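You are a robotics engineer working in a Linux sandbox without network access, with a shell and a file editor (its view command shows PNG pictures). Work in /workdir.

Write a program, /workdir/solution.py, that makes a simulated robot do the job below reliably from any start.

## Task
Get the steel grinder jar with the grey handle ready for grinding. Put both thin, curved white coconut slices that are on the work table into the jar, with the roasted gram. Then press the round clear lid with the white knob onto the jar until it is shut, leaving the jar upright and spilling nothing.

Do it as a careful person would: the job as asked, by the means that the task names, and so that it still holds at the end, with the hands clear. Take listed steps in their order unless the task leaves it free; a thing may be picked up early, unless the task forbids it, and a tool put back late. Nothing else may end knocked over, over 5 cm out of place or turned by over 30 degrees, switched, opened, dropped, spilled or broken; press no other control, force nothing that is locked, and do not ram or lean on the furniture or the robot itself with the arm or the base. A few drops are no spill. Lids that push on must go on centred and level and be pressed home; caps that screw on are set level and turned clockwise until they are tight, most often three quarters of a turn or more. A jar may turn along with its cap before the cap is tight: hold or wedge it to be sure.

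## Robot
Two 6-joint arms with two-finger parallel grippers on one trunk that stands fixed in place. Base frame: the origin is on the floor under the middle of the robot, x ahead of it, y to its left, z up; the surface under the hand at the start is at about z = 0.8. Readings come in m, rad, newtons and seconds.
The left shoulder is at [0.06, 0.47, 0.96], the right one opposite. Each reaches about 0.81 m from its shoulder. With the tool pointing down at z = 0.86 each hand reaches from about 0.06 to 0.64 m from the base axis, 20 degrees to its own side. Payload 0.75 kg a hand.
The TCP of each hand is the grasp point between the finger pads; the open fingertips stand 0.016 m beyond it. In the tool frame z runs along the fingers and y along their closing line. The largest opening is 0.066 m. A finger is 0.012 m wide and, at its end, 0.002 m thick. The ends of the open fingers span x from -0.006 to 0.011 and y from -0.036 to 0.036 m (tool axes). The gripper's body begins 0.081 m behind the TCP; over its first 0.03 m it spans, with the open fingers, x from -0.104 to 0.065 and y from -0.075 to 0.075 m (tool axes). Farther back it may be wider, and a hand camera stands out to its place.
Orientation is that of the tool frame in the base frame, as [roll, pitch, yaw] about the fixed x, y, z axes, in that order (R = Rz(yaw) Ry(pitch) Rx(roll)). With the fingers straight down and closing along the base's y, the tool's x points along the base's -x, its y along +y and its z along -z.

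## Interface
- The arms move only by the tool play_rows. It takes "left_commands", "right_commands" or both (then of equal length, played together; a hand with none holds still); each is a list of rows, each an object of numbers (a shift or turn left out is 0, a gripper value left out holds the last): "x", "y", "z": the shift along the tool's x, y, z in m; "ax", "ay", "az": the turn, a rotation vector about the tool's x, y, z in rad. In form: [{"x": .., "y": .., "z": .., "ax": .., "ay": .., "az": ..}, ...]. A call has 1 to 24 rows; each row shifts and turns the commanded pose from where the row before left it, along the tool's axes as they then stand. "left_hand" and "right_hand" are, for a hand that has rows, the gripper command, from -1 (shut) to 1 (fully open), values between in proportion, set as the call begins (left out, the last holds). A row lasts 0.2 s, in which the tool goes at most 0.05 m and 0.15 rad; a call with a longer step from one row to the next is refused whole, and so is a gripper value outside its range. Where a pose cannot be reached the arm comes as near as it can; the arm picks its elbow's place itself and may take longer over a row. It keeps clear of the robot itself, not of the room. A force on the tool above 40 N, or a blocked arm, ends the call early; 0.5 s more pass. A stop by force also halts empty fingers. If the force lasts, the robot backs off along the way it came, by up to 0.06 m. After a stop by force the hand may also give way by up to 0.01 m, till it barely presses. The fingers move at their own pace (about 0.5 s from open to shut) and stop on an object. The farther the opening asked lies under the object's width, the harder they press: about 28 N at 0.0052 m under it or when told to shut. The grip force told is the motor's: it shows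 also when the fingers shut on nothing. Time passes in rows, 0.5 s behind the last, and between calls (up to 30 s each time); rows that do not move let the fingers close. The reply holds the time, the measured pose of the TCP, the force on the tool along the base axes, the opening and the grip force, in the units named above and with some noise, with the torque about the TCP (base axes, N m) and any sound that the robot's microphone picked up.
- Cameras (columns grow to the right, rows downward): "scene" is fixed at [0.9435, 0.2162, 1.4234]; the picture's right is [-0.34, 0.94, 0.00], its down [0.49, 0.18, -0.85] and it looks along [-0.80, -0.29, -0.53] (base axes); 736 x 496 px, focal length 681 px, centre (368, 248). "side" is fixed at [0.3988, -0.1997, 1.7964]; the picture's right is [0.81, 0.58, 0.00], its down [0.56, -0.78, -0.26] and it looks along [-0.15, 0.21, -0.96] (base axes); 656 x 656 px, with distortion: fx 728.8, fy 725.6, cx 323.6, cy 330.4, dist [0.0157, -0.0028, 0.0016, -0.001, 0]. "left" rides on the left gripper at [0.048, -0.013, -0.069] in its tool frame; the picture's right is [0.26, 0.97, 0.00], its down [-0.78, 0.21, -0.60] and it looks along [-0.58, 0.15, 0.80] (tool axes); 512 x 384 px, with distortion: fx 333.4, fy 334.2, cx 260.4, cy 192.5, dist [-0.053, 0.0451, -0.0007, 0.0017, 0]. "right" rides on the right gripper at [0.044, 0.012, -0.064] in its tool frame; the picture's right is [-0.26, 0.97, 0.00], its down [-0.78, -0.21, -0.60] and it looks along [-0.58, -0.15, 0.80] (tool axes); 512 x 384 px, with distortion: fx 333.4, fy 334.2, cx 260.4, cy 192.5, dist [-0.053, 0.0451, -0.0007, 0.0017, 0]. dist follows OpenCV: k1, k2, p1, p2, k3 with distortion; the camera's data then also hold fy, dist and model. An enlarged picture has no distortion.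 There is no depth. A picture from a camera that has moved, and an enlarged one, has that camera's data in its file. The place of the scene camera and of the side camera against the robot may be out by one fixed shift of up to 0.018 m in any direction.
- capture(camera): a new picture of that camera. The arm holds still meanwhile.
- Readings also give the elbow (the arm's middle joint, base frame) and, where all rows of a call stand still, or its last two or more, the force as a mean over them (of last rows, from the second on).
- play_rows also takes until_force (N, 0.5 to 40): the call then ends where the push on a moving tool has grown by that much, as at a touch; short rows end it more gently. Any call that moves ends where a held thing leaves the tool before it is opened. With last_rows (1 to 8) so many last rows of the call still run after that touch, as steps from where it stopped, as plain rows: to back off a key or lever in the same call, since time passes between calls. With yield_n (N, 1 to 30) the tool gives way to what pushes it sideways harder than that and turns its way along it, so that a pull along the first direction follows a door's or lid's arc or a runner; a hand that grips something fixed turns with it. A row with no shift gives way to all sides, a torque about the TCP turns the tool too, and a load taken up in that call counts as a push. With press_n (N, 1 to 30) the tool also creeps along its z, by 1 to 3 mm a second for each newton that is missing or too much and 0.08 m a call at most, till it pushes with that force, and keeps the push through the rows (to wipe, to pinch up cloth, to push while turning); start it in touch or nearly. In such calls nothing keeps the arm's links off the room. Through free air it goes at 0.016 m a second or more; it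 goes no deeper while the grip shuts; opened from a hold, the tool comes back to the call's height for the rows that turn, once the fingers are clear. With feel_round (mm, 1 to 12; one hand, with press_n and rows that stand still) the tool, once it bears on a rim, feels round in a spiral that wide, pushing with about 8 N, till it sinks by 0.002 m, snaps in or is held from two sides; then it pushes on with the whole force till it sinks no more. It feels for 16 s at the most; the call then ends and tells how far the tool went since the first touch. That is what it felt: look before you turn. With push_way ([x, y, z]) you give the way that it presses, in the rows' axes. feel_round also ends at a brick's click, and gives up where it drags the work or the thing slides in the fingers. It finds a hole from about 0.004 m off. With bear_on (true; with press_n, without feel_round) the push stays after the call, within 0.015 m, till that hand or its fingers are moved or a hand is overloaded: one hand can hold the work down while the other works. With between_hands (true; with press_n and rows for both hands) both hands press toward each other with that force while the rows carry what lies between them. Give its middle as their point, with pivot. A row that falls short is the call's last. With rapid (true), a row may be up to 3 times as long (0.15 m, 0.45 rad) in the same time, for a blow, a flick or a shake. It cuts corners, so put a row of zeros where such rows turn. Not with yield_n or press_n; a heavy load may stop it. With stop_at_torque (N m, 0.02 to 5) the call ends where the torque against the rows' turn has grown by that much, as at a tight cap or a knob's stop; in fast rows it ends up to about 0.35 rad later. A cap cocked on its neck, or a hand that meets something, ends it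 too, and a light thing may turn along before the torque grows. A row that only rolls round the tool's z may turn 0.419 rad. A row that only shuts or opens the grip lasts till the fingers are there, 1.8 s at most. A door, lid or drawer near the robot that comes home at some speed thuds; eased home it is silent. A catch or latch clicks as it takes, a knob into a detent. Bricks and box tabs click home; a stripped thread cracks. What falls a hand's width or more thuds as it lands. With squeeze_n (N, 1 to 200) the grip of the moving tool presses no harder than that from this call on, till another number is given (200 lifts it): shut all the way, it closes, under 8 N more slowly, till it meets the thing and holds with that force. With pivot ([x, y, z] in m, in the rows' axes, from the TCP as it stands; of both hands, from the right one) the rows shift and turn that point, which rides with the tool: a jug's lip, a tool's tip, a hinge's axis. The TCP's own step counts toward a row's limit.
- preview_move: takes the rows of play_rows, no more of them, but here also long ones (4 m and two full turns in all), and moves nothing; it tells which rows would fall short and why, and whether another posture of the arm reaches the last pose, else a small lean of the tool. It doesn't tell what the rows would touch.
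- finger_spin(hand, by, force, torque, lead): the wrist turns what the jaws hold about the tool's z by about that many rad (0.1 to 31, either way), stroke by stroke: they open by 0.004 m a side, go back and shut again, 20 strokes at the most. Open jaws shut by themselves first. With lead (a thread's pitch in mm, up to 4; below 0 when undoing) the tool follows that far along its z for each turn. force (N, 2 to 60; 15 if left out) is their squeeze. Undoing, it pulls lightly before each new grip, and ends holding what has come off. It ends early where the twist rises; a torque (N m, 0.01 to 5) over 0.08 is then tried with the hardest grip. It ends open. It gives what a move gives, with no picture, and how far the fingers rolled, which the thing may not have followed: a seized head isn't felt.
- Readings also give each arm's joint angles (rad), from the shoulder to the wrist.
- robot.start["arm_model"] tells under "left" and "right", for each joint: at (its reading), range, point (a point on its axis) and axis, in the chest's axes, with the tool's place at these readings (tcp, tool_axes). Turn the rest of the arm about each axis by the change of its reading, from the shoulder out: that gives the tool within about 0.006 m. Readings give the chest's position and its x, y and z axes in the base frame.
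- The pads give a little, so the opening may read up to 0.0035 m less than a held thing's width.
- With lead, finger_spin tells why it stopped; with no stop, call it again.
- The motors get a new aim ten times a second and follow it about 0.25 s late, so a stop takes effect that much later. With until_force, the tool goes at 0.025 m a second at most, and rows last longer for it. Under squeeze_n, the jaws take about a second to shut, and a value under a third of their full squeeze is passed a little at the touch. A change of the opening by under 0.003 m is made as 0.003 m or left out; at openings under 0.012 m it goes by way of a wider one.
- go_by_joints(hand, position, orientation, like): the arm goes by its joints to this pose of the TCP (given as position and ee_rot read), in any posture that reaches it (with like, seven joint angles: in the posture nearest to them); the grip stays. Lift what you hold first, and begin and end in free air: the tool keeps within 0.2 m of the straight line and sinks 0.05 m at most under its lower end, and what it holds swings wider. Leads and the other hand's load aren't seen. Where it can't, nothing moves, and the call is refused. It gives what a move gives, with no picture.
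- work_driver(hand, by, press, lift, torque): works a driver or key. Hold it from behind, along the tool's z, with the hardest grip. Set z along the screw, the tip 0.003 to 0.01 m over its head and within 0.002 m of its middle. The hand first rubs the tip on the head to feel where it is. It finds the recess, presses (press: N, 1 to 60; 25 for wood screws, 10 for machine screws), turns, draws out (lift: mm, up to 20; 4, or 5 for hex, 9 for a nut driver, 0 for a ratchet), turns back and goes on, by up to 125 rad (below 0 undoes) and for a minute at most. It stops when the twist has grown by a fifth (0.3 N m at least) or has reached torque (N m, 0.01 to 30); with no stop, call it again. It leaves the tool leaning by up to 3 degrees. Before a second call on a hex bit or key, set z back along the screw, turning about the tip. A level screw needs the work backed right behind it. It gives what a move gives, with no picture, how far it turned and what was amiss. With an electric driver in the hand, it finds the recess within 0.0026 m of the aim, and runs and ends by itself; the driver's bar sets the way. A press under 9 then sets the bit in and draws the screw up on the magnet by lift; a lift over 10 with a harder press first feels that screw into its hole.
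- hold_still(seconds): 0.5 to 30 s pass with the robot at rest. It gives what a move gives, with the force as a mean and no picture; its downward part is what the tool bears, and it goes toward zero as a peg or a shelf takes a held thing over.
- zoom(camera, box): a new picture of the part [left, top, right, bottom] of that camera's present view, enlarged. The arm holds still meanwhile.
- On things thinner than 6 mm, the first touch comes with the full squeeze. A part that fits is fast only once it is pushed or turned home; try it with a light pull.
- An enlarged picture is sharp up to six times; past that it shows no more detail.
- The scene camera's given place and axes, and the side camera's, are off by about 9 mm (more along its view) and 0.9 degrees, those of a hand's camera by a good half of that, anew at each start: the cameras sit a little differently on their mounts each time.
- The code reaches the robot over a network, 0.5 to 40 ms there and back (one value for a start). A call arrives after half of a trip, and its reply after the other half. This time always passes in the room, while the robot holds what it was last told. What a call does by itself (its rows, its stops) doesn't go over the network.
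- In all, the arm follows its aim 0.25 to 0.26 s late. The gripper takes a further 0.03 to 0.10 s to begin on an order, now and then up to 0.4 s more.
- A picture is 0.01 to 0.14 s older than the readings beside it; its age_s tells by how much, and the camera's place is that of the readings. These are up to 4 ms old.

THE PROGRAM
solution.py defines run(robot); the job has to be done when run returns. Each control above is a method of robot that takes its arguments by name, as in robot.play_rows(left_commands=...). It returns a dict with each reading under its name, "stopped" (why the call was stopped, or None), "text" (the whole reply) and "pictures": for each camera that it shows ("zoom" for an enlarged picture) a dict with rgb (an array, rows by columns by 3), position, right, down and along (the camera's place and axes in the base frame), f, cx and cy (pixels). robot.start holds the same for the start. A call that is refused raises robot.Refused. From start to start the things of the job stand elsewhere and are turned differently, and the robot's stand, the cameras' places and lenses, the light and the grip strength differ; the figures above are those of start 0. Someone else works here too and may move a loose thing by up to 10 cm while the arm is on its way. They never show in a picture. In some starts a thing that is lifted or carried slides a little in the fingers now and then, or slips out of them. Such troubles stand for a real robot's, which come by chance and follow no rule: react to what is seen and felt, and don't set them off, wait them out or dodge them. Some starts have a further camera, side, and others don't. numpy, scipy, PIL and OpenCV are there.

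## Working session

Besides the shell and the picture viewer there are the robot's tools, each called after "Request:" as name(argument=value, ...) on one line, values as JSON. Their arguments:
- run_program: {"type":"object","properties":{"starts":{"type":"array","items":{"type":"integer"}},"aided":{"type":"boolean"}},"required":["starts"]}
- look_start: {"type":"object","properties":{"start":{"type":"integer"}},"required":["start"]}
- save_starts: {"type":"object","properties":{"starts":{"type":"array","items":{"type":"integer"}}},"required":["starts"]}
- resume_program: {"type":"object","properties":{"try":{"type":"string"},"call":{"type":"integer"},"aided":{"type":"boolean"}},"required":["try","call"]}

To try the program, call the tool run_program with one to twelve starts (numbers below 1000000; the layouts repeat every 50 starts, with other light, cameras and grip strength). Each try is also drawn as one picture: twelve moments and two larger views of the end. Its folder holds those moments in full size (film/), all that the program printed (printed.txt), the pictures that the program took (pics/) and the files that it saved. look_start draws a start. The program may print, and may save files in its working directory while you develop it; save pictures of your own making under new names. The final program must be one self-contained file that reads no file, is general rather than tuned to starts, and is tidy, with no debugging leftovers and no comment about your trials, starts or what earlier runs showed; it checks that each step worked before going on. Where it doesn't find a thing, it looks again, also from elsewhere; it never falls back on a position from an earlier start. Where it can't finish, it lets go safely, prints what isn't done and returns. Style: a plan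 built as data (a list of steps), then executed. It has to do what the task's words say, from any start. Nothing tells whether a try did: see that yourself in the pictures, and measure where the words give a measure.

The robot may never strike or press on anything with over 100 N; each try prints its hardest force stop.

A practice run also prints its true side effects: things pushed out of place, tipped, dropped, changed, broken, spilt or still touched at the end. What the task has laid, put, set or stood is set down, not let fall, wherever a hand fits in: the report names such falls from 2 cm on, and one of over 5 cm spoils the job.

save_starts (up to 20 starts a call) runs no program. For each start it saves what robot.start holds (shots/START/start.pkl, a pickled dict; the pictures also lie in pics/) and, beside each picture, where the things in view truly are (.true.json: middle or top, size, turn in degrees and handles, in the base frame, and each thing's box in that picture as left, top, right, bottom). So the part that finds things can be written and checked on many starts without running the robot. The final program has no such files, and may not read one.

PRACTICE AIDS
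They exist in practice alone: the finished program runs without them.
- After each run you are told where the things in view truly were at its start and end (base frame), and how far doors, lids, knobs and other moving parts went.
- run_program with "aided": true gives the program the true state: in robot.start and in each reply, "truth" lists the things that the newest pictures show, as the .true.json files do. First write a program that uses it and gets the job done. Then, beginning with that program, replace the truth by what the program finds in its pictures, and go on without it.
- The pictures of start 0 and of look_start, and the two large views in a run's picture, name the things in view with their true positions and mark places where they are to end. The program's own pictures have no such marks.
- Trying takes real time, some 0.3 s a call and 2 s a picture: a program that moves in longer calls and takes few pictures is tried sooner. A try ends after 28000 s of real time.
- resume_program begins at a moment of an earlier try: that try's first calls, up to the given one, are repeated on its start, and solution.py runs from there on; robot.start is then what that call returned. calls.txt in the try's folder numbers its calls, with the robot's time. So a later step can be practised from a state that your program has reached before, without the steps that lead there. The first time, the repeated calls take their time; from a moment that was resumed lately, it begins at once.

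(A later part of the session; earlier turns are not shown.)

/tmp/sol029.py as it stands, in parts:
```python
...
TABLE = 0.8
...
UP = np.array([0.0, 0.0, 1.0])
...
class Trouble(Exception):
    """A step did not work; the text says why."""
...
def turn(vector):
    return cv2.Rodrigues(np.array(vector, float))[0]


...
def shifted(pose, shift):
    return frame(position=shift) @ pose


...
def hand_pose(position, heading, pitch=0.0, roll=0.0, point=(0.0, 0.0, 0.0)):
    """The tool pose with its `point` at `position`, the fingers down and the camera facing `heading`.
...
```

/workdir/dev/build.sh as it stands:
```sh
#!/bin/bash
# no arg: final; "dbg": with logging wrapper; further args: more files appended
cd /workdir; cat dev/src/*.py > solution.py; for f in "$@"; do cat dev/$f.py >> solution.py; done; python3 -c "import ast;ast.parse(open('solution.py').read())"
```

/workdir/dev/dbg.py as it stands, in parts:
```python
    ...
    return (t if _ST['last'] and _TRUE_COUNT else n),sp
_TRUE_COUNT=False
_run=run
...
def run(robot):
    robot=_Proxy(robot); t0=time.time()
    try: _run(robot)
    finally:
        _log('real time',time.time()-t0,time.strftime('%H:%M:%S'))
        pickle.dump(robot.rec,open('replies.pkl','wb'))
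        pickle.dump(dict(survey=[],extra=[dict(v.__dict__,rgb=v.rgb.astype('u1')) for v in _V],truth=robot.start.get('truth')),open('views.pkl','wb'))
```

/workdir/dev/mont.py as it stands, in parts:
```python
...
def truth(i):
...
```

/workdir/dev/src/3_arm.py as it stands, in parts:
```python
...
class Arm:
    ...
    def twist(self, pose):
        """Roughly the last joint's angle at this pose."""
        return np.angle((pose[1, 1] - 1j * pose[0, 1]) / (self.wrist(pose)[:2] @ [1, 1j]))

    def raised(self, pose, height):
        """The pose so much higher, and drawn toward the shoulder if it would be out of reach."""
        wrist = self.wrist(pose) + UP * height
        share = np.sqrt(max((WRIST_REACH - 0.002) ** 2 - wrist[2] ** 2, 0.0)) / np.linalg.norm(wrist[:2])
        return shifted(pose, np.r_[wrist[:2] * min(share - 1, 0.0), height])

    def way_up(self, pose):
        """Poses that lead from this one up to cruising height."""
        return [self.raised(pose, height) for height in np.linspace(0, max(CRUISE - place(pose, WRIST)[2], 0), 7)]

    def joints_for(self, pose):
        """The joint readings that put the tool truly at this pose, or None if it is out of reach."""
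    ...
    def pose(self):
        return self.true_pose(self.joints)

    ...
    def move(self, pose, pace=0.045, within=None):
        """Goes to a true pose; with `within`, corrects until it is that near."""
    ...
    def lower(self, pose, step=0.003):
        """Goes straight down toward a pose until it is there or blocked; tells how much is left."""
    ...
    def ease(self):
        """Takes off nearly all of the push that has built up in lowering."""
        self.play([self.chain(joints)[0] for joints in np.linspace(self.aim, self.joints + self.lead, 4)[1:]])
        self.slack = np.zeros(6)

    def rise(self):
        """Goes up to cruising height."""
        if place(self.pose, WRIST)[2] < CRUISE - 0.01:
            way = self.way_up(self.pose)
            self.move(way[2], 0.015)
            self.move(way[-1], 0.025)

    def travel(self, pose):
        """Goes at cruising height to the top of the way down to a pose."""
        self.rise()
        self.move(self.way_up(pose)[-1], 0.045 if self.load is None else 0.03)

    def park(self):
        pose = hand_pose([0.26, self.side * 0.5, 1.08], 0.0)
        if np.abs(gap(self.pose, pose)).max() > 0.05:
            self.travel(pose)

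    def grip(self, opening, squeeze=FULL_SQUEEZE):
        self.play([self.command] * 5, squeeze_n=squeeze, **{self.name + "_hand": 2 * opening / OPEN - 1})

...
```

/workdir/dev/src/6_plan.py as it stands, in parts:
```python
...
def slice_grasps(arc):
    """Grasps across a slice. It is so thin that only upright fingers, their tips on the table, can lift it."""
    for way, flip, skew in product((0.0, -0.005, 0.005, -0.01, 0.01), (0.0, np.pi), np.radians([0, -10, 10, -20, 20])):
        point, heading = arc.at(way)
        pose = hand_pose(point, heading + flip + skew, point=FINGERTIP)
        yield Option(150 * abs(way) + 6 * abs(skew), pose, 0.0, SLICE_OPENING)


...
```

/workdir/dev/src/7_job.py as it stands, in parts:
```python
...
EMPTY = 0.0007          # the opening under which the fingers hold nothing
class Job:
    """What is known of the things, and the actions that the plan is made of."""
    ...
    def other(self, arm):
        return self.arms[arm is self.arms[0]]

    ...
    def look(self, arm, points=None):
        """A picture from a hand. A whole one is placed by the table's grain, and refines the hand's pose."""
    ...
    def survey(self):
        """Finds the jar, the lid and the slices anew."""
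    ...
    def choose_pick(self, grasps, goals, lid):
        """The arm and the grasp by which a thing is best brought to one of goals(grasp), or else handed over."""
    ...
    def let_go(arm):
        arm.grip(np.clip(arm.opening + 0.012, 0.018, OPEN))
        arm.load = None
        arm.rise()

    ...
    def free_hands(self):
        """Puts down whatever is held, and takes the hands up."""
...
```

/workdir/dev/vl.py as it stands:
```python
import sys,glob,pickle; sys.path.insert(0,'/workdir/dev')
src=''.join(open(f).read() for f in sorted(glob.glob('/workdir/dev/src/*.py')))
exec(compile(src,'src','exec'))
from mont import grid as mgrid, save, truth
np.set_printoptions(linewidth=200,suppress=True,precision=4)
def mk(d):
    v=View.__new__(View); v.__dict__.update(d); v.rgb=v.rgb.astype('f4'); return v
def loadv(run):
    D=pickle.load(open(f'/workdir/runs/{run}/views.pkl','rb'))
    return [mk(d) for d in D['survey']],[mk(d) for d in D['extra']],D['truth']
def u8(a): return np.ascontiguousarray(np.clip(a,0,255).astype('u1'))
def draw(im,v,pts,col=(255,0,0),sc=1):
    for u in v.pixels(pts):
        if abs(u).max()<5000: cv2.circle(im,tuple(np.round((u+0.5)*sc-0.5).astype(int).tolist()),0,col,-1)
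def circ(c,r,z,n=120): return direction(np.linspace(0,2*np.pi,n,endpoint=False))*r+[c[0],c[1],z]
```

```bash
cd /workdir && cat > /tmp/r.py <<'E'
import json,glob,sys
for f in sorted(glob.glob('runs/%s_start*/res.jsonl'%sys.argv[1])):
    print(f.split('/')[1])
    for l in open(f):
        R=json.loads(l)
        g=lambda t:'' if t is None else 'w%.1f g%.0f'%(t[0]*1e3,t[1])+(' t%d'%t[2] if len(t)>2 else '')
        print('  #%d'%R['n'],R['kind'],'sq',R['sq'],'p',R['pace'],'left%.1f e%.1f up%.1f'%tuple(R.get(k,0)*1e3 for k in('left','eased','up')),[g(w) for w in R.get('ws',[])][-2:],'|',g(R.get('lifted')),'|',g(R.get('end')),R['stage'],'' if R['stage']=='ok' else 'd%.2f z%.2f'%(R.get('dist',0),R['z']), 'FLOOR' if R.get('lands',[1,1,1])[2]<.5 else '')
E
python3 /tmp/r.py 033
```

```text
033_start0
  #38 4 sq 2.5 p 0.01 left1.7 e-0.0 up0.3 ['w8.5 g13'] | w8.5 g13 t7 |  carry d0.45 z0.99 
  #62 5 sq 4 p 0.03 left1.7 e0.2 up0.2 ['w6.7 g14'] | w6.3 g14 t8 | w6.3 g13 t9 ok  
  #131 5 sq 4 p 0.01 left1.7 e0.1 up0.1 ['w6.7 g4'] | w6.7 g4 t10 | w6.3 g4 t15 ok  
  #171 4 sq 2.5 p 0.03 left1.6 e0.1 up0.2 ['w16.6 g2', 'w8.5 g23'] | w7.0 g20 t11 | w7.0 g20 t11 ok  
  #255 4 sq 6 p 0.01 left1.5 e0.2 up0.3 ['w7.0 g7'] | w7.0 g7 t17 | w7.4 g6 t18 ok  
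  #347 5 sq 4 p 0.01 left1.7 e-0.0 up0.2 ['w7.4 g15'] | w7.4 g15 t14 | w7.4 g15 t14 ok  
  #426 5 sq 2.5 p 0.03 left4.2 e0.0 up0.7 ['w0.0 g6'] |  |  shut d0.00 z0.82 
  #444 4 sq 6 p 0.03 left1.6 e-0.0 up-0.1 ['w7.4 g10'] | w7.4 g10 t1 | w7.0 g10 t1 ok  
033_start10
  #61 5 sq 2.5 p 0.01 left1.3 e-0.0 up0.1 ['w8.0 g7'] | w8.0 g8 t33 | w8.0 g7 t32 ok  
  #232 4 sq 4 p 0.01 left1.1 e0.1 up-0.0 ['w8.7 g2'] | w8.7 g2 t3 | w8.4 g3 t4 ok  
  #275 5 sq 2.5 p 0.01 left0.7 e0.0 up-0.1 ['w8.7 g2'] | w8.7 g2 t13 | w8.7 g2 t10 ok  
  #362 4 sq 6 p 0.03 left1.1 e-0.0 up-0.1 ['w8.4 g11'] | w8.4 g11 t7 | w8.0 g11 t8 ok  
  #398 5 sq 6 p 0.01 left1.1 e-0.1 up0.1 ['w8.0 g5'] | w8.0 g4 t14 | w7.6 g4 t10 ok  
  #487 4 sq 6 p 0.03 left0.7 e0.1 up0.3 ['w8.4 g12'] | w8.4 g12 t2 | w8.4 g12 t1 ok  
  #525 5 sq 4 p 0.01 left1.0 e-0.1 up0.1 ['w8.0 g4'] | w8.0 g4 t12 | w8.0 g4 t9 ok  
033_start11
  #40 4 sq 4 p 0.03 left1.2 e0.0 up0.5 ['w6.3 g25'] | w6.3 g4 t21 | w6.3 g4 t21 ok  
  #75 5 sq 2.5 p 0.01 left1.1 e-0.3 up-0.2 ['w6.9 g4'] | w6.9 g4 t13 | w6.9 g4 t14 ok  
033_start12
  #39 4 sq 6 p 0.03 left0.9 e0.1 up0.3 ['w6.5 g23'] | w6.5 g23 t4 | w6.1 g22 t4 ok  
  #74 5 sq 4 p 0.03 left1.0 e0.1 up0.2 ['w8.3 g3'] | w8.3 g2 t34 | w8.3 g2 t34 ok  
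  #153 5 sq 4 p 0.01 left1.0 e-0.0 up3.1 ['w6.0 g5'] | w6.1 g5 t13 | w6.0 g5 t13 ok  
  #245 5 sq 4 p 0.01 left1.2 e0.1 up0.0 ['w6.1 g21'] | w6.1 g21 t105 | w6.1 g21 t108 ok  
  #333 5 sq 4 p 0.03 left1.4 e0.8 up1.0 ['w6.5 g6'] | w5.8 g3 t129 | w5.8 g3 t130 ok  
  #415 5 sq 4 p 0.03 left1.3 e0.0 up0.7 ['w6.5 g18'] | w6.1 g18 t172 | w6.1 g18 t173 ok  
033_start13
  #38 5 sq 4 p 0.01 left1.9 e0.2 up0.3 ['w7.0 g16'] | w7.0 g16 t25 | w2.6 g5 t83 ok  
  #77 4 sq 4 p 0.03 left1.4 e0.1 up-0.2 ['w9.3 g11'] | w9.0 g11 t10 | w8.4 g9 t28 set d0.86 z0.98 
  #140 4 sq 4 p 0.01 left0.3 e0.1 up0.2 ['w9.0 g10'] | w9.0 g10 t172 | w9.0 g9 t172 set d0.84 z0.99 
  #167 5 sq 2.5 p 0.03 left1.4 e0.1 up0.4 ['w6.1 g14'] | w6.1 g14 t160 | w6.1 g14 t160 ok  
  #240 4 sq 4 p 0.03 left1.2 e0.2 up0.3 ['w8.7 g12'] | w8.7 g12 t173 | w8.4 g12 t170 ok  
  #272 5 sq 2.5 p 0.01 left1.0 e0.1 up0.3 ['w7.5 g4'] | w7.5 g4 t169 | w7.5 g4 t169 ok  
  #350 4 sq 6 p 0.03 left1.6 e0.1 up0.2 ['w8.4 g12'] | w8.4 g11 t174 | w8.4 g11 t161 ok  
  #382 5 sq 4 p 0.03 left1.3 e0.1 up0.4 ['w20.0 g2', 'w7.2 g10'] | w7.2 g9 t160 | w5.8 g5 t153 ok  
  #457 4 sq 2.5 p 0.01 left1.0 e0.3 up0.3 ['w9.3 g4'] | w9.3 g4 t174 | w9.3 g4 t175 ok  
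  #493 5 sq 4 p 0.01 left1.1 e0.2 up0.2 ['w6.4 g15'] | w6.4 g15 t159 | w6.1 g14 t159 ok  
033_start14
  #38 4 sq 2.5 p 0.03 left1.2 e0.2 up0.2 ['w8.4 g16'] | w8.4 g17 t9 | w8.0 g16 t8 ok  
  #71 5 sq 6 p 0.01 left1.1 e0.2 up0.3 ['w7.2 g13'] | w7.2 g13 t16 | w3.2 g4 t79 ok  
  #146 5 sq 4 p 0.01 left1.7 e0.3 up-0.1 ['w7.2 g11'] | w7.2 g11 t152 | w7.2 g11 t152 ok  
  #182 4 sq 2.5 p 0.03 left1.5 e0.1 up0.2 ['w8.8 g9'] | w8.8 g9 t12 | w8.4 g9 t11 set d0.56 z0.86 
  #245 5 sq 6 p 0.01 left1.4 e0.1 up0.1 ['w6.8 g10'] | w6.8 g9 t170 | w6.4 g9 t174 ok  
  #281 4 sq 2.5 p 0.01 left1.8 e0.0 up0.2 ['w8.8 g11'] | w8.4 g10 t0 | w8.4 g10 t2 ok  
  #356 5 sq 4 p 0.03 left1.4 e0.2 up0.3 ['w6.4 g5'] | w6.4 g5 t175 | w6.4 g5 t172 ok  
  #387 4 sq 6 p 0.01 left1.5 e0.2 up0.2 ['w8.4 g12'] | w8.4 g12 t4 | w8.4 g12 t4 ok  
  #462 5 sq 2.5 p 0.03 left1.6 e0.1 up0.1 ['w7.2 g2'] | w7.2 g3 t170 |  rise d0.00 z0.99 
  #481 4 sq 6 p 0.03 left1.6 e0.1 up0.1 ['w8.8 g10'] | w8.8 g9 t10 | w8.8 g10 t9 ok  
033_start18
  #38 4 sq 2.5 p 0.01 left1.6 e-0.1 up0.1 ['w7.6 g22'] | w7.6 g22 t11 | w6.5 g5 t50 ok  
  #74 5 sq 4 p 0.01 left1.4 e-0.1 up-0.1 ['w6.8 g15'] | w6.8 g15 t34 | w2.7 g6 t99 ok  
033_start3
  #38 5 sq 6 p 0.03 left1.5 e-0.1 up-0.3 ['w7.0 g16'] | w7.0 g15 t17 | w7.0 g14 t14 set d0.88 z0.97 
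  #64 4 sq 6 p 0.03 left1.4 e-0.0 up0.1 ['w8.8 g10'] | w8.8 g10 t2 | w8.8 g10 t3 ok  
  #217 5 sq 2.5 p 0.03 left1.4 e-0.1 up0.2 ['w6.2 g11'] | w6.2 g11 t8 | w6.0 g11 t9 ok  
  #297 5 sq 6 p 0.03 left1.6 e-0.0 up0.0 ['w7.6 g12'] | w7.6 g12 t14 | w7.6 g11 t15 ok  
  #379 5 sq 4 p 0.03 left1.6 e-0.1 up-0.1 ['w7.8 g6'] | w7.8 g5 t12 | w7.6 g6 t12 ok  
033_start5
  #38 4 sq 4 p 0.03 left1.3 e0.2 up0.4 ['w8.3 g17'] | w8.3 g17 t5 | w7.9 g16 t5 ok  
  #70 5 sq 2.5 p 0.01 left1.8 e-0.0 up1.8 ['w7.0 g5'] | w6.8 g5 t14 |  carry d0.73 z0.99 
  #143 5 sq 6 p 0.03 left1.2 e-0.0 up-0.0 ['w7.2 g5'] | w7.2 g5 t30 |  carry d0.37 z0.99 
  #215 5 sq 6 p 0.03 left1.6 e-0.0 up-0.0 ['w6.3 g17'] | w6.1 g18 t153 | w6.1 g17 t153 ok  
033_start6
  #39 5 sq 6 p 0.03 left1.4 e0.3 up0.9 ['w7.5 g19'] | w7.5 g19 t33 | w2.7 g4 t96 ok  
  #77 4 sq 2.5 p 0.03 left1.5 e0.1 up0.2 ['w7.5 g24'] | w7.5 g23 t11 | w2.4 g5 t93 ok  
  #151 5 sq 4 p 0.03 left1.5 e0.2 up0.5 ['w6.1 g15'] | w6.1 g14 t8 | w6.1 g14 t7 ok  
  #185 4 sq 4 p 0.03 left0.4 e0.1 up0.1 ['w6.1 g28'] | w6.8 g6 t175 |  carry d0.36 z0.99 FLOOR
  #251 5 sq 2.5 p 0.03 left1.3 e0.4 up0.0 [] |  |  shut d0.00 z0.82 
  #322 5 sq 6 p 0.01 left1.3 e0.1 up0.2 ['w6.8 g5'] | w6.8 g6 t11 | w6.5 g5 t11 ok  
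  #411 5 sq 6 p 0.03 left1.2 e0.2 up0.3 ['w5.8 g7'] | w5.8 g6 t16 | w5.8 g6 t21 ok  
033_start8
  #38 5 sq 2.5 p 0.03 left0.6 e-0.1 up-0.0 ['w9.1 g2'] | w8.8 g3 t32 | w8.8 g2 t33 ok  
  #71 4 sq 2.5 p 0.01 left0.3 e0.9 up0.7 ['w6.3 g4'] | w6.6 g4 t48 | w6.3 g5 t49 ok  
  #142 5 sq 6 p 0.03 left0.6 e0.1 up0.4 ['w6.6 g7'] | w6.6 g7 t13 | w6.3 g6 t13 ok  
  #173 4 sq 4 p 0.01 left0.7 e0.3 up0.3 ['w8.4 g12'] | w8.4 g11 t3 | w8.4 g12 t4 ok  
  #247 5 sq 6 p 0.01 left0.6 e-0.0 up0.0 ['w6.3 g5'] | w6.3 g5 t9 | w6.3 g4 t9 ok  
  #281 4 sq 6 p 0.01 left0.6 e0.6 up2.1 ['w7.7 g7'] |  |  lift d0.00 z0.82 
  #336 4 sq 2.5 p 0.01 left0.6 e0.1 up0.3 ['w8.4 g12'] | w8.4 g12 t1 | w8.4 g12 t2 ok  
  #370 5 sq 4 p 0.03 left0.7 e0.0 up-0.1 ['w6.6 g5'] | w6.3 g4 t14 | w5.9 g3 t16 ok  
  #438 4 sq 4 p 0.03 left1.0 e-0.0 up0.2 ['w9.1 g4'] | w9.1 g3 t1 | w9.1 g3 t2 set d0.72 z0.89 
  #465 5 sq 2.5 p 0.01 left0.7 e-0.0 up0.1 ['w9.5 g2'] | w6.3 g4 t10 | w6.3 g4 t10 ok  
033_start9
  #39 4 sq 2.5 p 0.03 left1.9 e-0.0 up0.1 ['w22.4 g1', 'w22.4 g2'] |  |  shut d0.00 z0.82 
  #60 5 sq 2.5 p 0.03 left1.5 e1.3 up1.6 ['w6.1 g4'] | w6.1 g5 t10 | w6.1 g4 t11 set d0.83 z0.99 FLOOR
  #134 4 sq 2.5 p 0.03 left1.9 e-0.0 up0.0 ['w8.4 g13'] | w8.4 g13 t2 | w8.4 g13 t5 ok  
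```

```bash
cd /workdir && for s in 3 9 5 6; do echo "== $s"; grep -B9 -A1 -E "truth coconut.* 0\.00[0-9]\]" runs/033_start$s/log.txt | grep -v look | cut -c1-150 | head -26; done
```

```text
== 3
 210.2 #91       truth coconut slice0.043 [ 0.258 -0.113  0.813] 2 27.0
 211.1 #92      r [ 263.2 -100.1  822.5] F [2.1 2.5 5.7] w 0.0088 g 10.3  
 211.1 #92       truth coconut slice0.043 [ 0.258 -0.114  0.81 ] 2 27.0
 212.1 #93      r [ 262.9 -101.   817.9] F [ -5.7 -12.1   3.4] w 0.0088 g 10.3  
 212.1 #93       truth coconut slice0.043 [ 0.258 -0.115  0.806] 3 28.0
 212.1 #93 lowered [-0.  -1.7 -1.1 -8.3  0.9 -0.6]
 213.2 #94      r [ 262.9 -101.   817.4] F [4.3 7.4 1.3] w 0.0088 g 10.1  
 213.2 #94       truth coconut slice0.043 [ 0.258 -0.115  0.805] 2 28.0
 214.7 #95      r [ 262.4 -102.2  817.6] F [-2.3 -4.2  0.3] w 0.0208 g 0.1  ['heard: thud']
 214.7 #95       truth coconut slice0.043 [ 0.397 -0.107  0.003] 8 103.0
 217.0 #96      r [ 261.1 -104.6  869.4] F [ 0.3 -1.5 -9.2] w 0.0208 g 0.1  
== 9
 388.8 #162      r [263.7  -0.9 822.4] F [2.4 2.9 5.9] w 0.0084 g 12.8  
 388.8 #162       truth coconut slice0.043 [0.265 0.007 0.808] 9 174.0
 389.7 #163      r [262.6  -0.5 819.8] F [2.4 4.1 5.4] w 0.0084 g 13.3  
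 389.7 #163       truth coconut slice0.043 [0.264 0.008 0.805] 9 174.0
 390.6 #164      r [261.   -3.4 816.6] F [ -8.1 -18.3   2.2] w 0.0084 g 13.2  
 390.6 #164       truth coconut slice0.043 [0.262 0.005 0.802] 10 173.0
 390.6 #164 lowered [ -1.9  -2.7  -2.4 -17.4   7.   -2.2]
 391.8 #165      r [261.1  -3.1 816.5] F [2.7 6.9 4.5] w 0.0084 g 12.8  
 393.5 #166      r [261.1  -3.2 816.2] F [3.9 6.1 2.9] w 0.0205 g 0.1  ['heard: thud']
 393.5 #166       truth coconut slice0.043 [0.371 0.123 0.003] 8 -164.0
 395.9 #167      r [261.   -8.3 863.2] F [-0.7 -1.5 -9.1] w 0.0205 g 0.1  
== 5
 158.7 #64      r [259.  -16.4 825.5] F [2.2 3.8 5.5] w 0.0079 g 16.4  
 158.7 #64       truth coconut slice0.043 [ 0.253 -0.02   0.813] 4 -52.0
 159.6 #65      r [258.6 -17.3 821.7] F [-2.2 -4.9  4.3] w 0.0079 g 16.0  
 159.6 #65       truth coconut slice0.043 [ 0.252 -0.02   0.809] 4 -52.0
 160.6 #66      r [258.4 -18.2 818.4] F [-1.7 -4.6  4.2] w 0.0079 g 17.0  
 160.6 #66       truth coconut slice0.043 [ 0.252 -0.021  0.806] 5 -52.0
 160.6 #66 lowered [-0.1 -0.8 -0.6 -4.2  3.  -2.4]
 161.7 #67      r [258.2 -17.6 818.2] F [-2.7 -7.6  0.8] w 0.0079 g 16.5  
 163.4 #68      r [258.7 -17.5 818.4] F [-3.8 -6.7  0. ] w 0.02 g 0.0  ['heard: thud, thud']
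 163.4 #68       truth coconut slice0.043 [ 0.518 -0.181  0.003] 9 -179.0
 165.8 #69      r [257.  -19.2 866.7] F [-0.8 -0.6 -8.9] w 0.02 g 0.0  
 165.8 #69       truth coconut slice0.043 [ 0.518 -0.181  0.003] 8 -179.0
 168.3 #70      r [259.  -17.1 991.8] F [-2.2 -0.8 -9.4] w 0.02 g 0.1  
--
 588.1 #245       truth coconut slice0.052 [ 0.26  -0.017  0.813] 152 -164.0
 589.0 #246      r [262.8 -19.3 823.4] F [2.1 4.  5.6] w 0.0061 g 17.8  
 589.0 #246       truth coconut slice0.052 [ 0.259 -0.017  0.812] 152 -164.0
 590.0 #247      r [262.5 -19.8 818.2] F [-4.  -7.9  2.5] w 0.0061 g 17.1  
 590.0 #247       truth coconut slice0.052 [ 0.259 -0.017  0.806] 152 -164.0
 590.0 #247 lowered [-0.6  0.2 -0.8 -0.4  2.1 -0.8]
 591.1 #248      r [262.3 -20.5 817.9] F [-2.6 -5.7 -0.5] w 0.0061 g 16.9  
 591.1 #248       truth coconut slice0.052 [ 0.258 -0.018  0.806] 152 -164.0
 592.9 #249      r [262.3 -20.4 817.9] F [-0.4 -1.5  1. ] w 0.0182 g 0.1  ['heard: thud, thud']
 592.9 #249       truth coconut slice0.052 [0.402 0.042 0.003] 15 -99.0
 595.2 #250      r [261.1 -21.3 867.9] F [-1.1 -0.4 -9.6] w 0.0182 g 0.0  
== 6
 434.6 #199      r [264.1 -82.2 824.6] F [-1.3 -2.7 -8.2] w 0.0068 g 5.8  
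 434.6 #199       truth coconut slice0.043 [ 0.268 -0.074  0.811] 174 -50.0
 435.8 #200      r [266.5 -78.5 828.6] F [ 2.5  6.2 -8.2] w 0.0068 g 5.7  
 435.8 #200       truth coconut slice0.043 [ 0.271 -0.07   0.815] 175 -50.0
 438.3 #201      r [265.3 -79.1 987.9] F [  0.4   0.4 -10.2] w 0.0068 g 6.2  
 438.3 #201       truth coconut slice0.043 [ 0.27  -0.071  0.975] 175 -50.0
 442.6 #202      r [ 290.3 -283.6  994.8] F [1.3 1.9 0.4] w 0.0 g 15.7 stopped in row 16 (right hand): the held thing left the tool; the commanded pos
 442.6 #202       truth coconut slice0.043 [ 0.213 -0.161  0.017] 142 -6.0
 444.3 #203      r [ 290.3 -283.6  994.7] F [1.9 0.8 0.9] w 0.018 g 0.1  
 444.3 #203       truth coconut slice0.043 [ 0.226 -0.173  0.001] 173 92.0
 449.6 #204      r [ 260.  -488.9 1073.7] F [ 3.   2.1 -8.6] w 0.018 g 0.0  
```

```bash
cd /workdir && cat > /tmp/rel.py <<'E'
import re,glob,sys,numpy as np
rows=[]
for f in sorted(glob.glob('runs/03[1-3]_start*/log.txt')+glob.glob('runs/029_start*/log.txt')):
    last={}; prev={}; calls=[]
    for l in open(f):
        m=re.match(r'\s*([\d.]+) #(\d+)\s+([lr]) \[\s*([-\d.]+)\s+([-\d.]+)\s+([-\d.]+)\s*\] F \[.*\] w ([\d.]+) g ([\d.]+)',l)
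        if m: calls.append(dict(n=int(m[2]),arm=m[3],p=np.array([float(m[i]) for i in(4,5,6)]),w=float(m[7]),g=float(m[8]),before=dict(last),l=l)); calls[-1]['after']=dict(last)
        m=re.search(r'truth (coconut slice[\d.]+) \[\s*([-\d.]+)\s+([-\d.]+)\s+([-\d.]+)\s*\] (\d+)',l)
        if m and calls: last[m[1]]=(np.array([float(m[i]) for i in(2,3,4)])*1e3,int(m[5])); calls[-1]['after']=dict(last)
    for c in calls:
        o=prev.get(c['arm']); prev[c['arm']]=c
        if o and 0.001<o['w']<0.0115 and o['g']>1.5 and c['w']>0.015 and c['before']:
            k=min(c['before'],key=lambda k:np.linalg.norm(c['before'][k][0]-o['p']))
            d=c['after'][k][0]-c['before'][k][0]
            rows.append((o['g'],o['w']*1e3,k[-3:],np.linalg.norm(d[:2]),d[2],c['before'][k][0][2],c['before'][k][1],f.split('/')[1],c['n']))
for r in sorted(rows): print('g%5.1f w%4.1f %s moved %5.1f dz %4.0f z%4.0f t%3d %s #%d'%r)
E
python3 /tmp/rel.py | awk 'NR%1==0' | cut -c1-80 | pr -2 -t -w 160
```

```text
g  1.9 w 6.7 052 moved	 2.0 dz	  -2 z 805 t162 033_start13 #310		g 11.5 w 8.4 043 moved	 1.4 dz	  -4 z 805 t171 033_start13 #270
g  2.4 w 8.8 052 moved	 1.0 dz	  -4 z 807 t 35 033_start8 #69			g 11.7 w 8.4 043 moved	 0.0 dz	  -3 z 806 t  3 033_start8 #368
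g  2.6 w 8.3 052 moved	 1.0 dz	  -1 z 807 t 34 033_start12 #104		g 11.7 w 8.8 043 moved	 1.0 dz	 -12 z 872 t 18 031_start7 #269
g  2.7 w 8.4 043 moved	 1.0 dz	  -2 z 805 t  3 033_start10 #273		g 11.9 w 7.8 043 moved	 0.0 dz	   0 z 803 t  9 032_start11 #105
g  3.4 w 5.8 052 moved	 2.8 dz	  -5 z 809 t129 033_start12 #366		g 12.0 w 7.6 052 moved	 0.0 dz	  -4 z 807 t 12 033_start3 #330
g  3.7 w 6.6 043 moved	 2.2 dz	  -8 z 811 t 49 033_start8 #102			g 12.0 w 8.4 043 moved	 1.0 dz	  -2 z 805 t  4 033_start14 #422
g  3.8 w 5.9 052 moved	 0.0 dz	  -4 z 807 t 16 033_start8 #398			g 12.0 w 8.8 043 moved	 0.0 dz	   0 z 803 t  8 032_start8 #97
g  3.8 w 6.1 052 moved	 0.0 dz	  -4 z 807 t 13 033_start6 #360			g 12.2 w 8.4 043 moved	 0.0 dz	  -1 z 804 t 12 032_start9 #104
g  3.8 w 7.6 052 moved	 1.4 dz	  -4 z 807 t 12 033_start10 #446		g 12.3 w 6.7 052 moved	10.8 dz	 -12 z 870 t 16 031_start7 #77
g  3.9 w 6.9 052 moved	 3.6 dz	  -4 z 809 t 13 033_start11 #110		g 12.3 w 8.8 043 moved	 0.0 dz	   0 z 803 t  8 031_start7 #179
g  4.0 w 8.0 052 moved	 1.0 dz	  -6 z 809 t 11 033_start10 #573		g 12.4 w 7.2 052 moved	 0.0 dz	   0 z 803 t 31 032_start9 #60
g  4.1 w 6.3 043 moved	 1.4 dz	  -4 z 806 t 21 033_start11 #73			g 12.4 w 8.9 043 moved	 0.0 dz	   0 z 803 t  3 032_start12 #86
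g  4.1 w 6.3 052 moved	 3.0 dz	  -3 z 806 t 15 033_start0 #169			g 12.7 w 2.7 043 moved	 9.8 dz	 -12 z 813 t 94 032_start6 #111
g  4.3 w 6.1 052 moved	 0.0 dz	  -4 z 807 t161 033_start13 #199		g 12.7 w 8.8 043 moved	 0.0 dz	   0 z 803 t  9 029_start5 #438
g  4.4 w 9.3 043 moved	 1.0 dz	  -5 z 806 t174 033_start13 #491		g 12.8 w 8.4 043 moved 160.6 dz -799 z 802 t 10 033_start9 #166
g  4.5 w 6.3 052 moved	 1.0 dz	  -5 z 808 t 10 033_start8 #499			g 12.9 w 5.9 052 moved	 4.1 dz	  -5 z 808 t 12 033_start0 #91
g  4.6 w 2.6 052 moved	 7.3 dz	  -4 z 807 t 86 033_start13 #75			g 13.2 w 8.8 043 moved	 0.0 dz	   0 z 803 t  7 032_start18 #102
g  4.6 w 2.7 052 moved	 2.2 dz	  -3 z 806 t 98 033_start6 #75			g 13.3 w 8.5 043 moved	 0.0 dz	   0 z 803 t  9 029_start5 #246
g  4.7 w 3.2 052 moved	 6.7 dz	  -7 z 810 t 80 033_start14 #106		g 13.5 w 8.6 043 moved	 0.0 dz	  -1 z 802 t174 031_start5 #126
g  4.7 w 6.4 052 moved	 1.0 dz	  -5 z 808 t172 033_start14 #385		g 13.5 w 8.6 043 moved	 0.0 dz	   0 z 803 t 10 031_start7 #107
g  4.9 w 2.7 052 moved	 3.6 dz	  -1 z 806 t 99 033_start18 #110		g 13.6 w 8.0 043 moved	 0.0 dz	   0 z 803 t 11 032_start9 #108
g  4.9 w 5.9 052 moved	 1.0 dz	  -8 z 811 t 15 033_start8 #171			g 13.7 w 8.6 043 moved	 1.0 dz	   0 z 803 t  1 031_start7 #103
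g  5.0 w 6.3 052 moved	 1.0 dz	  -5 z 808 t  9 033_start8 #279			g 13.7 w 8.8 043 moved	 0.0 dz	   0 z 803 t  7 031_start7 #181
g  5.0 w 7.0 052 moved	 0.0 dz	  -1 z 804 t  9 032_start5 #60			g 13.7 w 8.8 043 moved	 0.0 dz	   0 z 803 t  9 031_start7 #111
g  5.0 w 9.2 043 moved	 0.0 dz	   0 z 803 t  8 031_start7 #177			g 13.8 w 6.1 052 moved	 1.4 dz	  -5 z 808 t  9 033_start6 #183
g  5.1 w 2.4 043 moved	12.0 dz	 -11 z 812 t 93 033_start6 #110			g 13.8 w 8.6 043 moved	 0.0 dz	   0 z 803 t 10 032_start18 #104
g  5.1 w 6.7 052 moved	 0.0 dz	  -1 z 804 t 11 032_start0 #59			g 13.8 w 8.8 043 moved	 0.0 dz	   0 z 803 t  9 029_start5 #374
g  5.1 w 7.6 052 moved	 1.0 dz	  -4 z 807 t 11 033_start3 #413			g 14.0 w 8.8 043 moved	 0.0 dz	  -2 z 805 t 10 032_start8 #95
g  5.1 w 8.7 043 moved	 0.0 dz	  -1 z 804 t 10 032_start11 #101		g 14.2 w 8.6 043 moved	 0.0 dz	   0 z 803 t  9 031_start7 #105
g  5.2 w 5.8 052 moved	 0.0 dz	  -4 z 807 t151 033_start13 #416		g 14.3 w 8.0 043 moved	 0.0 dz	  -1 z 804 t 12 032_start9 #106
g  5.2 w 6.5 043 moved	 2.0 dz	 -11 z 814 t 49 033_start18 #72			g 14.4 w 7.0 052 moved	 1.4 dz	  -1 z 804 t 28 032_start18 #60
g  5.3 w 6.1 052 moved	 4.1 dz	  -3 z 810 t 13 033_start12 #194		g 14.4 w 7.4 043 moved	 5.0 dz	  -8 z 810 t 12 033_start0 #386
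g  5.5 w 9.5 043 moved	 0.0 dz -150 z 953 t  9 032_start18 #115		g 14.4 w 8.8 043 moved	 0.0 dz	   0 z 803 t  8 032_start18 #108
g  6.3 w 5.9 052 moved	 0.0 dz	  -3 z 806 t 16 032_start0 #78			g 14.5 w 6.5 043 moved	 1.0 dz	  -1 z 804 t 13 033_start10 #184
g  6.3 w 7.6 052 moved	 7.1 dz	  -9 z 871 t 37 029_start1 #263			g 14.7 w 8.6 043 moved	 0.0 dz	   0 z 803 t  6 029_start5 #501
g  6.5 w 6.8 052 moved	 0.0 dz	  -2 z 805 t 12 032_start3 #86			g 14.7 w 8.6 043 moved	 0.0 dz	   0 z 803 t  9 031_start7 #109
g  6.6 w 5.7 043 moved	 1.0 dz	  -2 z 805 t 22 033_start10 #191		g 14.8 w 6.1 052 moved	 2.0 dz	  -4 z 807 t161 033_start13 #531
g  6.7 w 7.4 043 moved	 3.6 dz	   0 z 808 t 19 033_start0 #296			g 14.8 w 7.6 043 moved	 0.0 dz	   0 z 803 t 11 032_start9 #112
g  6.8 w 5.8 052 moved	 1.0 dz	  -5 z 808 t 20 033_start6 #444			g 14.8 w 8.6 043 moved	 0.0 dz	   0 z 803 t  9 032_start18 #106
g  7.0 w 9.2 043 moved	11.0 dz	 -12 z 871 t 21 029_start1 #147			g 14.9 w 8.5 043 moved	 1.4 dz	  -2 z 805 t 19 029_start5 #184
g  7.4 w 8.0 052 moved	 0.0 dz	  -2 z 805 t 33 033_start10 #112		g 15.3 w 8.1 043 moved	 0.0 dz	   0 z 803 t  9 032_start11 #103
g  7.9 w 5.7 052 moved	 2.2 dz	 -13 z 873 t 21 031_start4 #274			g 15.4 w 8.5 043 moved	 0.0 dz	   0 z 803 t  9 029_start5 #122
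g  8.0 w 6.7 052 moved	 1.0 dz	  -1 z 804 t 35 032_start18 #79			g 15.5 w 8.5 043 moved	 0.0 dz	   0 z 803 t  6 032_start5 #82
g  8.1 w 6.3 052 moved	 2.8 dz	  -4 z 807 t 12 032_start11 #77			g 15.5 w 8.6 043 moved	 0.0 dz	   0 z 803 t  9 031_start7 #185
g  9.0 w 7.2 052 moved	 0.0 dz	   0 z 803 t 31 032_start9 #81			g 16.1 w 6.5 043 moved	 0.0 dz	   0 z 803 t  9 033_start10 #186
g  9.1 w 8.4 043 moved	 0.0 dz	  -3 z 806 t 10 033_start14 #511		g 16.2 w 8.5 043 moved	 0.0 dz	  -1 z 802 t173 031_start5 #128
g  9.4 w 6.4 052 moved	 1.0 dz	  -4 z 807 t174 033_start14 #279		g 16.4 w 8.4 043 moved	 0.0 dz	   0 z 803 t  9 031_start7 #183
g  9.4 w 8.4 043 moved	 0.0 dz	  -2 z 805 t  1 033_start14 #317		g 16.5 w 7.9 043 moved 310.4 dz -803 z 806 t  5 033_start5 #68
g  9.7 w 7.0 043 moved	 0.0 dz	  -3 z 805 t  2 033_start0 #476			g 16.5 w 8.0 043 moved	 0.0 dz	  -3 z 806 t  9 033_start14 #69
g  9.7 w 8.8 043 moved	 0.0 dz	  -2 z 805 t  8 032_start3 #127			g 16.9 w 6.1 052 moved 156.0 dz -803 z 806 t152 033_start5 #249
g 10.1 w 8.8 043 moved 139.2 dz -802 z 805 t  2 033_start3 #95			g 17.0 w 7.6 043 moved	 1.0 dz	  -1 z 804 t 16 032_start9 #110
g 10.3 w 8.0 052 moved	 1.0 dz	  -2 z 805 t 11 032_start8 #76			g 17.4 w 6.1 052 moved	 5.4 dz	  -6 z 809 t171 033_start12 #449
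g 10.7 w 8.0 043 moved	 0.0 dz	  -4 z 807 t  7 033_start10 #396		g 17.5 w 8.5 043 moved	 0.0 dz	   0 z 803 t  6 029_start5 #60
g 10.7 w 8.7 043 moved	 0.0 dz	  -1 z 804 t  8 032_start12 #105		g 17.9 w 7.0 052 moved	 1.0 dz	  -1 z 804 t 30 032_start12 #59
g 10.8 w 8.4 043 moved	 0.0 dz	  -2 z 803 t162 033_start13 #380		g 18.4 w 7.2 043 moved	 0.0 dz	   0 z 803 t  8 032_start11 #107
g 10.9 w 8.5 043 moved	 5.4 dz	  -9 z 868 t 16 031_start4 #77			g 18.8 w 6.0 052 moved	 2.2 dz	  -2 z 805 t  9 029_start1 #177
g 11.1 w 6.0 052 moved	 1.0 dz	  -4 z 807 t  8 033_start3 #248			g 20.0 w 7.0 043 moved	 5.1 dz	  -4 z 808 t 15 033_start0 #205
g 11.2 w 7.2 052 moved	 0.0 dz	  -4 z 807 t152 033_start14 #180		g 20.3 w 6.7 052 moved	 1.0 dz	  -1 z 804 t 12 031_start7 #59
g 11.3 w 8.4 043 moved	 0.0 dz	  -4 z 807 t  3 033_start8 #207			g 20.5 w 6.1 052 moved	 5.1 dz	  -8 z 811 t108 033_start12 #284
g 11.4 w 8.4 043 moved	 0.0 dz	  -3 z 805 t  1 033_start10 #523		g 21.9 w 6.1 043 moved	 1.0 dz	  -5 z 807 t  4 033_start12 #72
```

```bash
cd /workdir
python3 - <<'E'
import sys; sys.path.insert(0,'dev')
exec(open('dev/vl.py').read())
print(sorted({(t['centre'][0],t['centre'][1]) for i in range(30) for t in (truth(i) if isinstance(truth(i),list) else truth(i).values()) if t['name']=='grinder jar lid'}))
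E
cat > dev/e13.py <<'E'

import random, json
def _tr(name):
    return [v for k,v in _ST['last'].items() if k.startswith(name)][0]
_OUT=open('res.jsonl','w')
def _close(arm,aim,R):
    c=0.0085
    for k in range(6):
        arm.grip(c); R['ws'].append((c,arm.opening,arm.squeeze))
        if abs(arm.squeeze-aim)<2: return
        c+=max(arm.squeeze-aim,-8)/5400
        if c<0.003: break
        arm.grip(0.016)
    raise Trouble('width')
def _exp(robot):
    job=Job(robot); rnd=random.Random(int(robot.start['left_position'][0]*1e6)+1); cyc=0
    while _ST['t']<1150:
        cyc+=1
        try: job.free_hands(); job.survey()
        except Trouble as e: print('survey',e); continue
        if len(job.slices)<2: print('cycle',cyc,'found',len(job.slices),[(k[-5:],v[0].tolist(),v[1]) for k,v in _ST['last'].items() if k.startswith('coco')])
        if not job.slices: break
        rnd.shuffle(job.slices)
        for arc in job.slices:
          name='coconut slice0.05' if arc.radius>0.027 else 'coconut slice0.04'
          arm,g=job.choose_pick(list(slice_grasps(arc)),lambda g:(),job.lid)
          if arm is None: continue
          job.other(arm).park(); arm.rise(); arm.grip(g.opening); arm.travel(g.pose); way=arm.way_up(g.pose)
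          arm.move(way[3],0.02); arm.move(arm.raised(g.pose,0.028),0.02); job.look(arm)
          for rep in range(7):
            if _ST['t']>1250: break
            aim=rnd.choice([5,9,13]); follow=rnd.choice([0,1])
            R=dict(n=_ST['n'],kind=name[-1],aim=aim,follow=follow,stage='shut',ws=[],rep=rep,dist=0)
            def go(P,pace):
                a=arm.pose[:3,3].copy()
                try: arm.move(P,pace)
                finally: R['dist']+=np.linalg.norm(a-arm.pose[:3,3])
                if arm.squeeze<1.5 or arm.opening<EMPTY: raise Trouble('empty')
            try:
                R['left']=arm.lower(shifted(g.pose,-UP*0.002)); z=arm.pose[2,3]; arm.ease(); R['eased']=arm.pose[2,3]-z
                _close(arm,aim,R)
                if follow: arm.grip(0.0,3); R['ws'].append((0,arm.opening,arm.squeeze))
                R['up']=arm.pose[2,3]-z; R['stage']='lift'; P=arm.pose.copy()
                go(arm.raised(P,0.014),0.012)
                R['lifted']=(arm.opening,arm.squeeze,_tr(name)[1]); R['stage']='rise'
                top=arm.raised(P,0.125); go(top,0.025); R['stage']='carry'
                Q=hand_pose([0.38,arm.side*0.36,top[2,3]],0); Q[:3,:3]=turn(UP*0.5*np.sign(arm.twist(top)))@top[:3,:3]
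                if arm.joints_for(Q) is None: Q[:3,:3]=top[:3,:3]
                if arm.joints_for(Q) is not None: go(Q,0.03); go(top,0.03)
                R['stage']='down'; go(arm.raised(P,0.02),0.02)
                R['end']=(arm.opening,arm.squeeze,_tr(name)[1]); R['stage']='set'
                arm.move(shifted(P,UP*0.005),0.012,within=0.002); arm.lower(shifted(P,UP*0.001)); arm.grip(g.opening); arm.move(arm.raised(g.pose,0.015),0.012); R['stage']='ok'
            except Trouble as e:
                R['err']=str(e)[-90:-40]; R['z']=arm.pose[2,3]; R['at']=arm.pose[:2,3].tolist(); R['lands']=_tr(name)[0].tolist(); job.let_go(arm)
            print(json.dumps(R),file=_OUT,flush=True)
            if R['stage']!='ok' or R['end'][0]<0.0045: break
          arm.rise()
_run=_exp
E
sed -i 's/^        pickle.dump(robot.rec,open/        if _KEEP: pickle.dump(robot.rec,open/; s/^_TRUE_COUNT=False/_TRUE_COUNT=False; _KEEP=True/' dev/dbg.py; echo "_KEEP=False" >> dev/e13.py
dev/build.sh dbg e13; df -h /workdir | tail -1; du -sh runs
```

```text
[(0.39, 0.15), (0.39, 0.2), (0.39, 0.25), (0.44, 0.15), (0.44, 0.2), (0.44, 0.25)]
/dev/vda        252G  5.4G   76G   7% /
3.8G	runs
```

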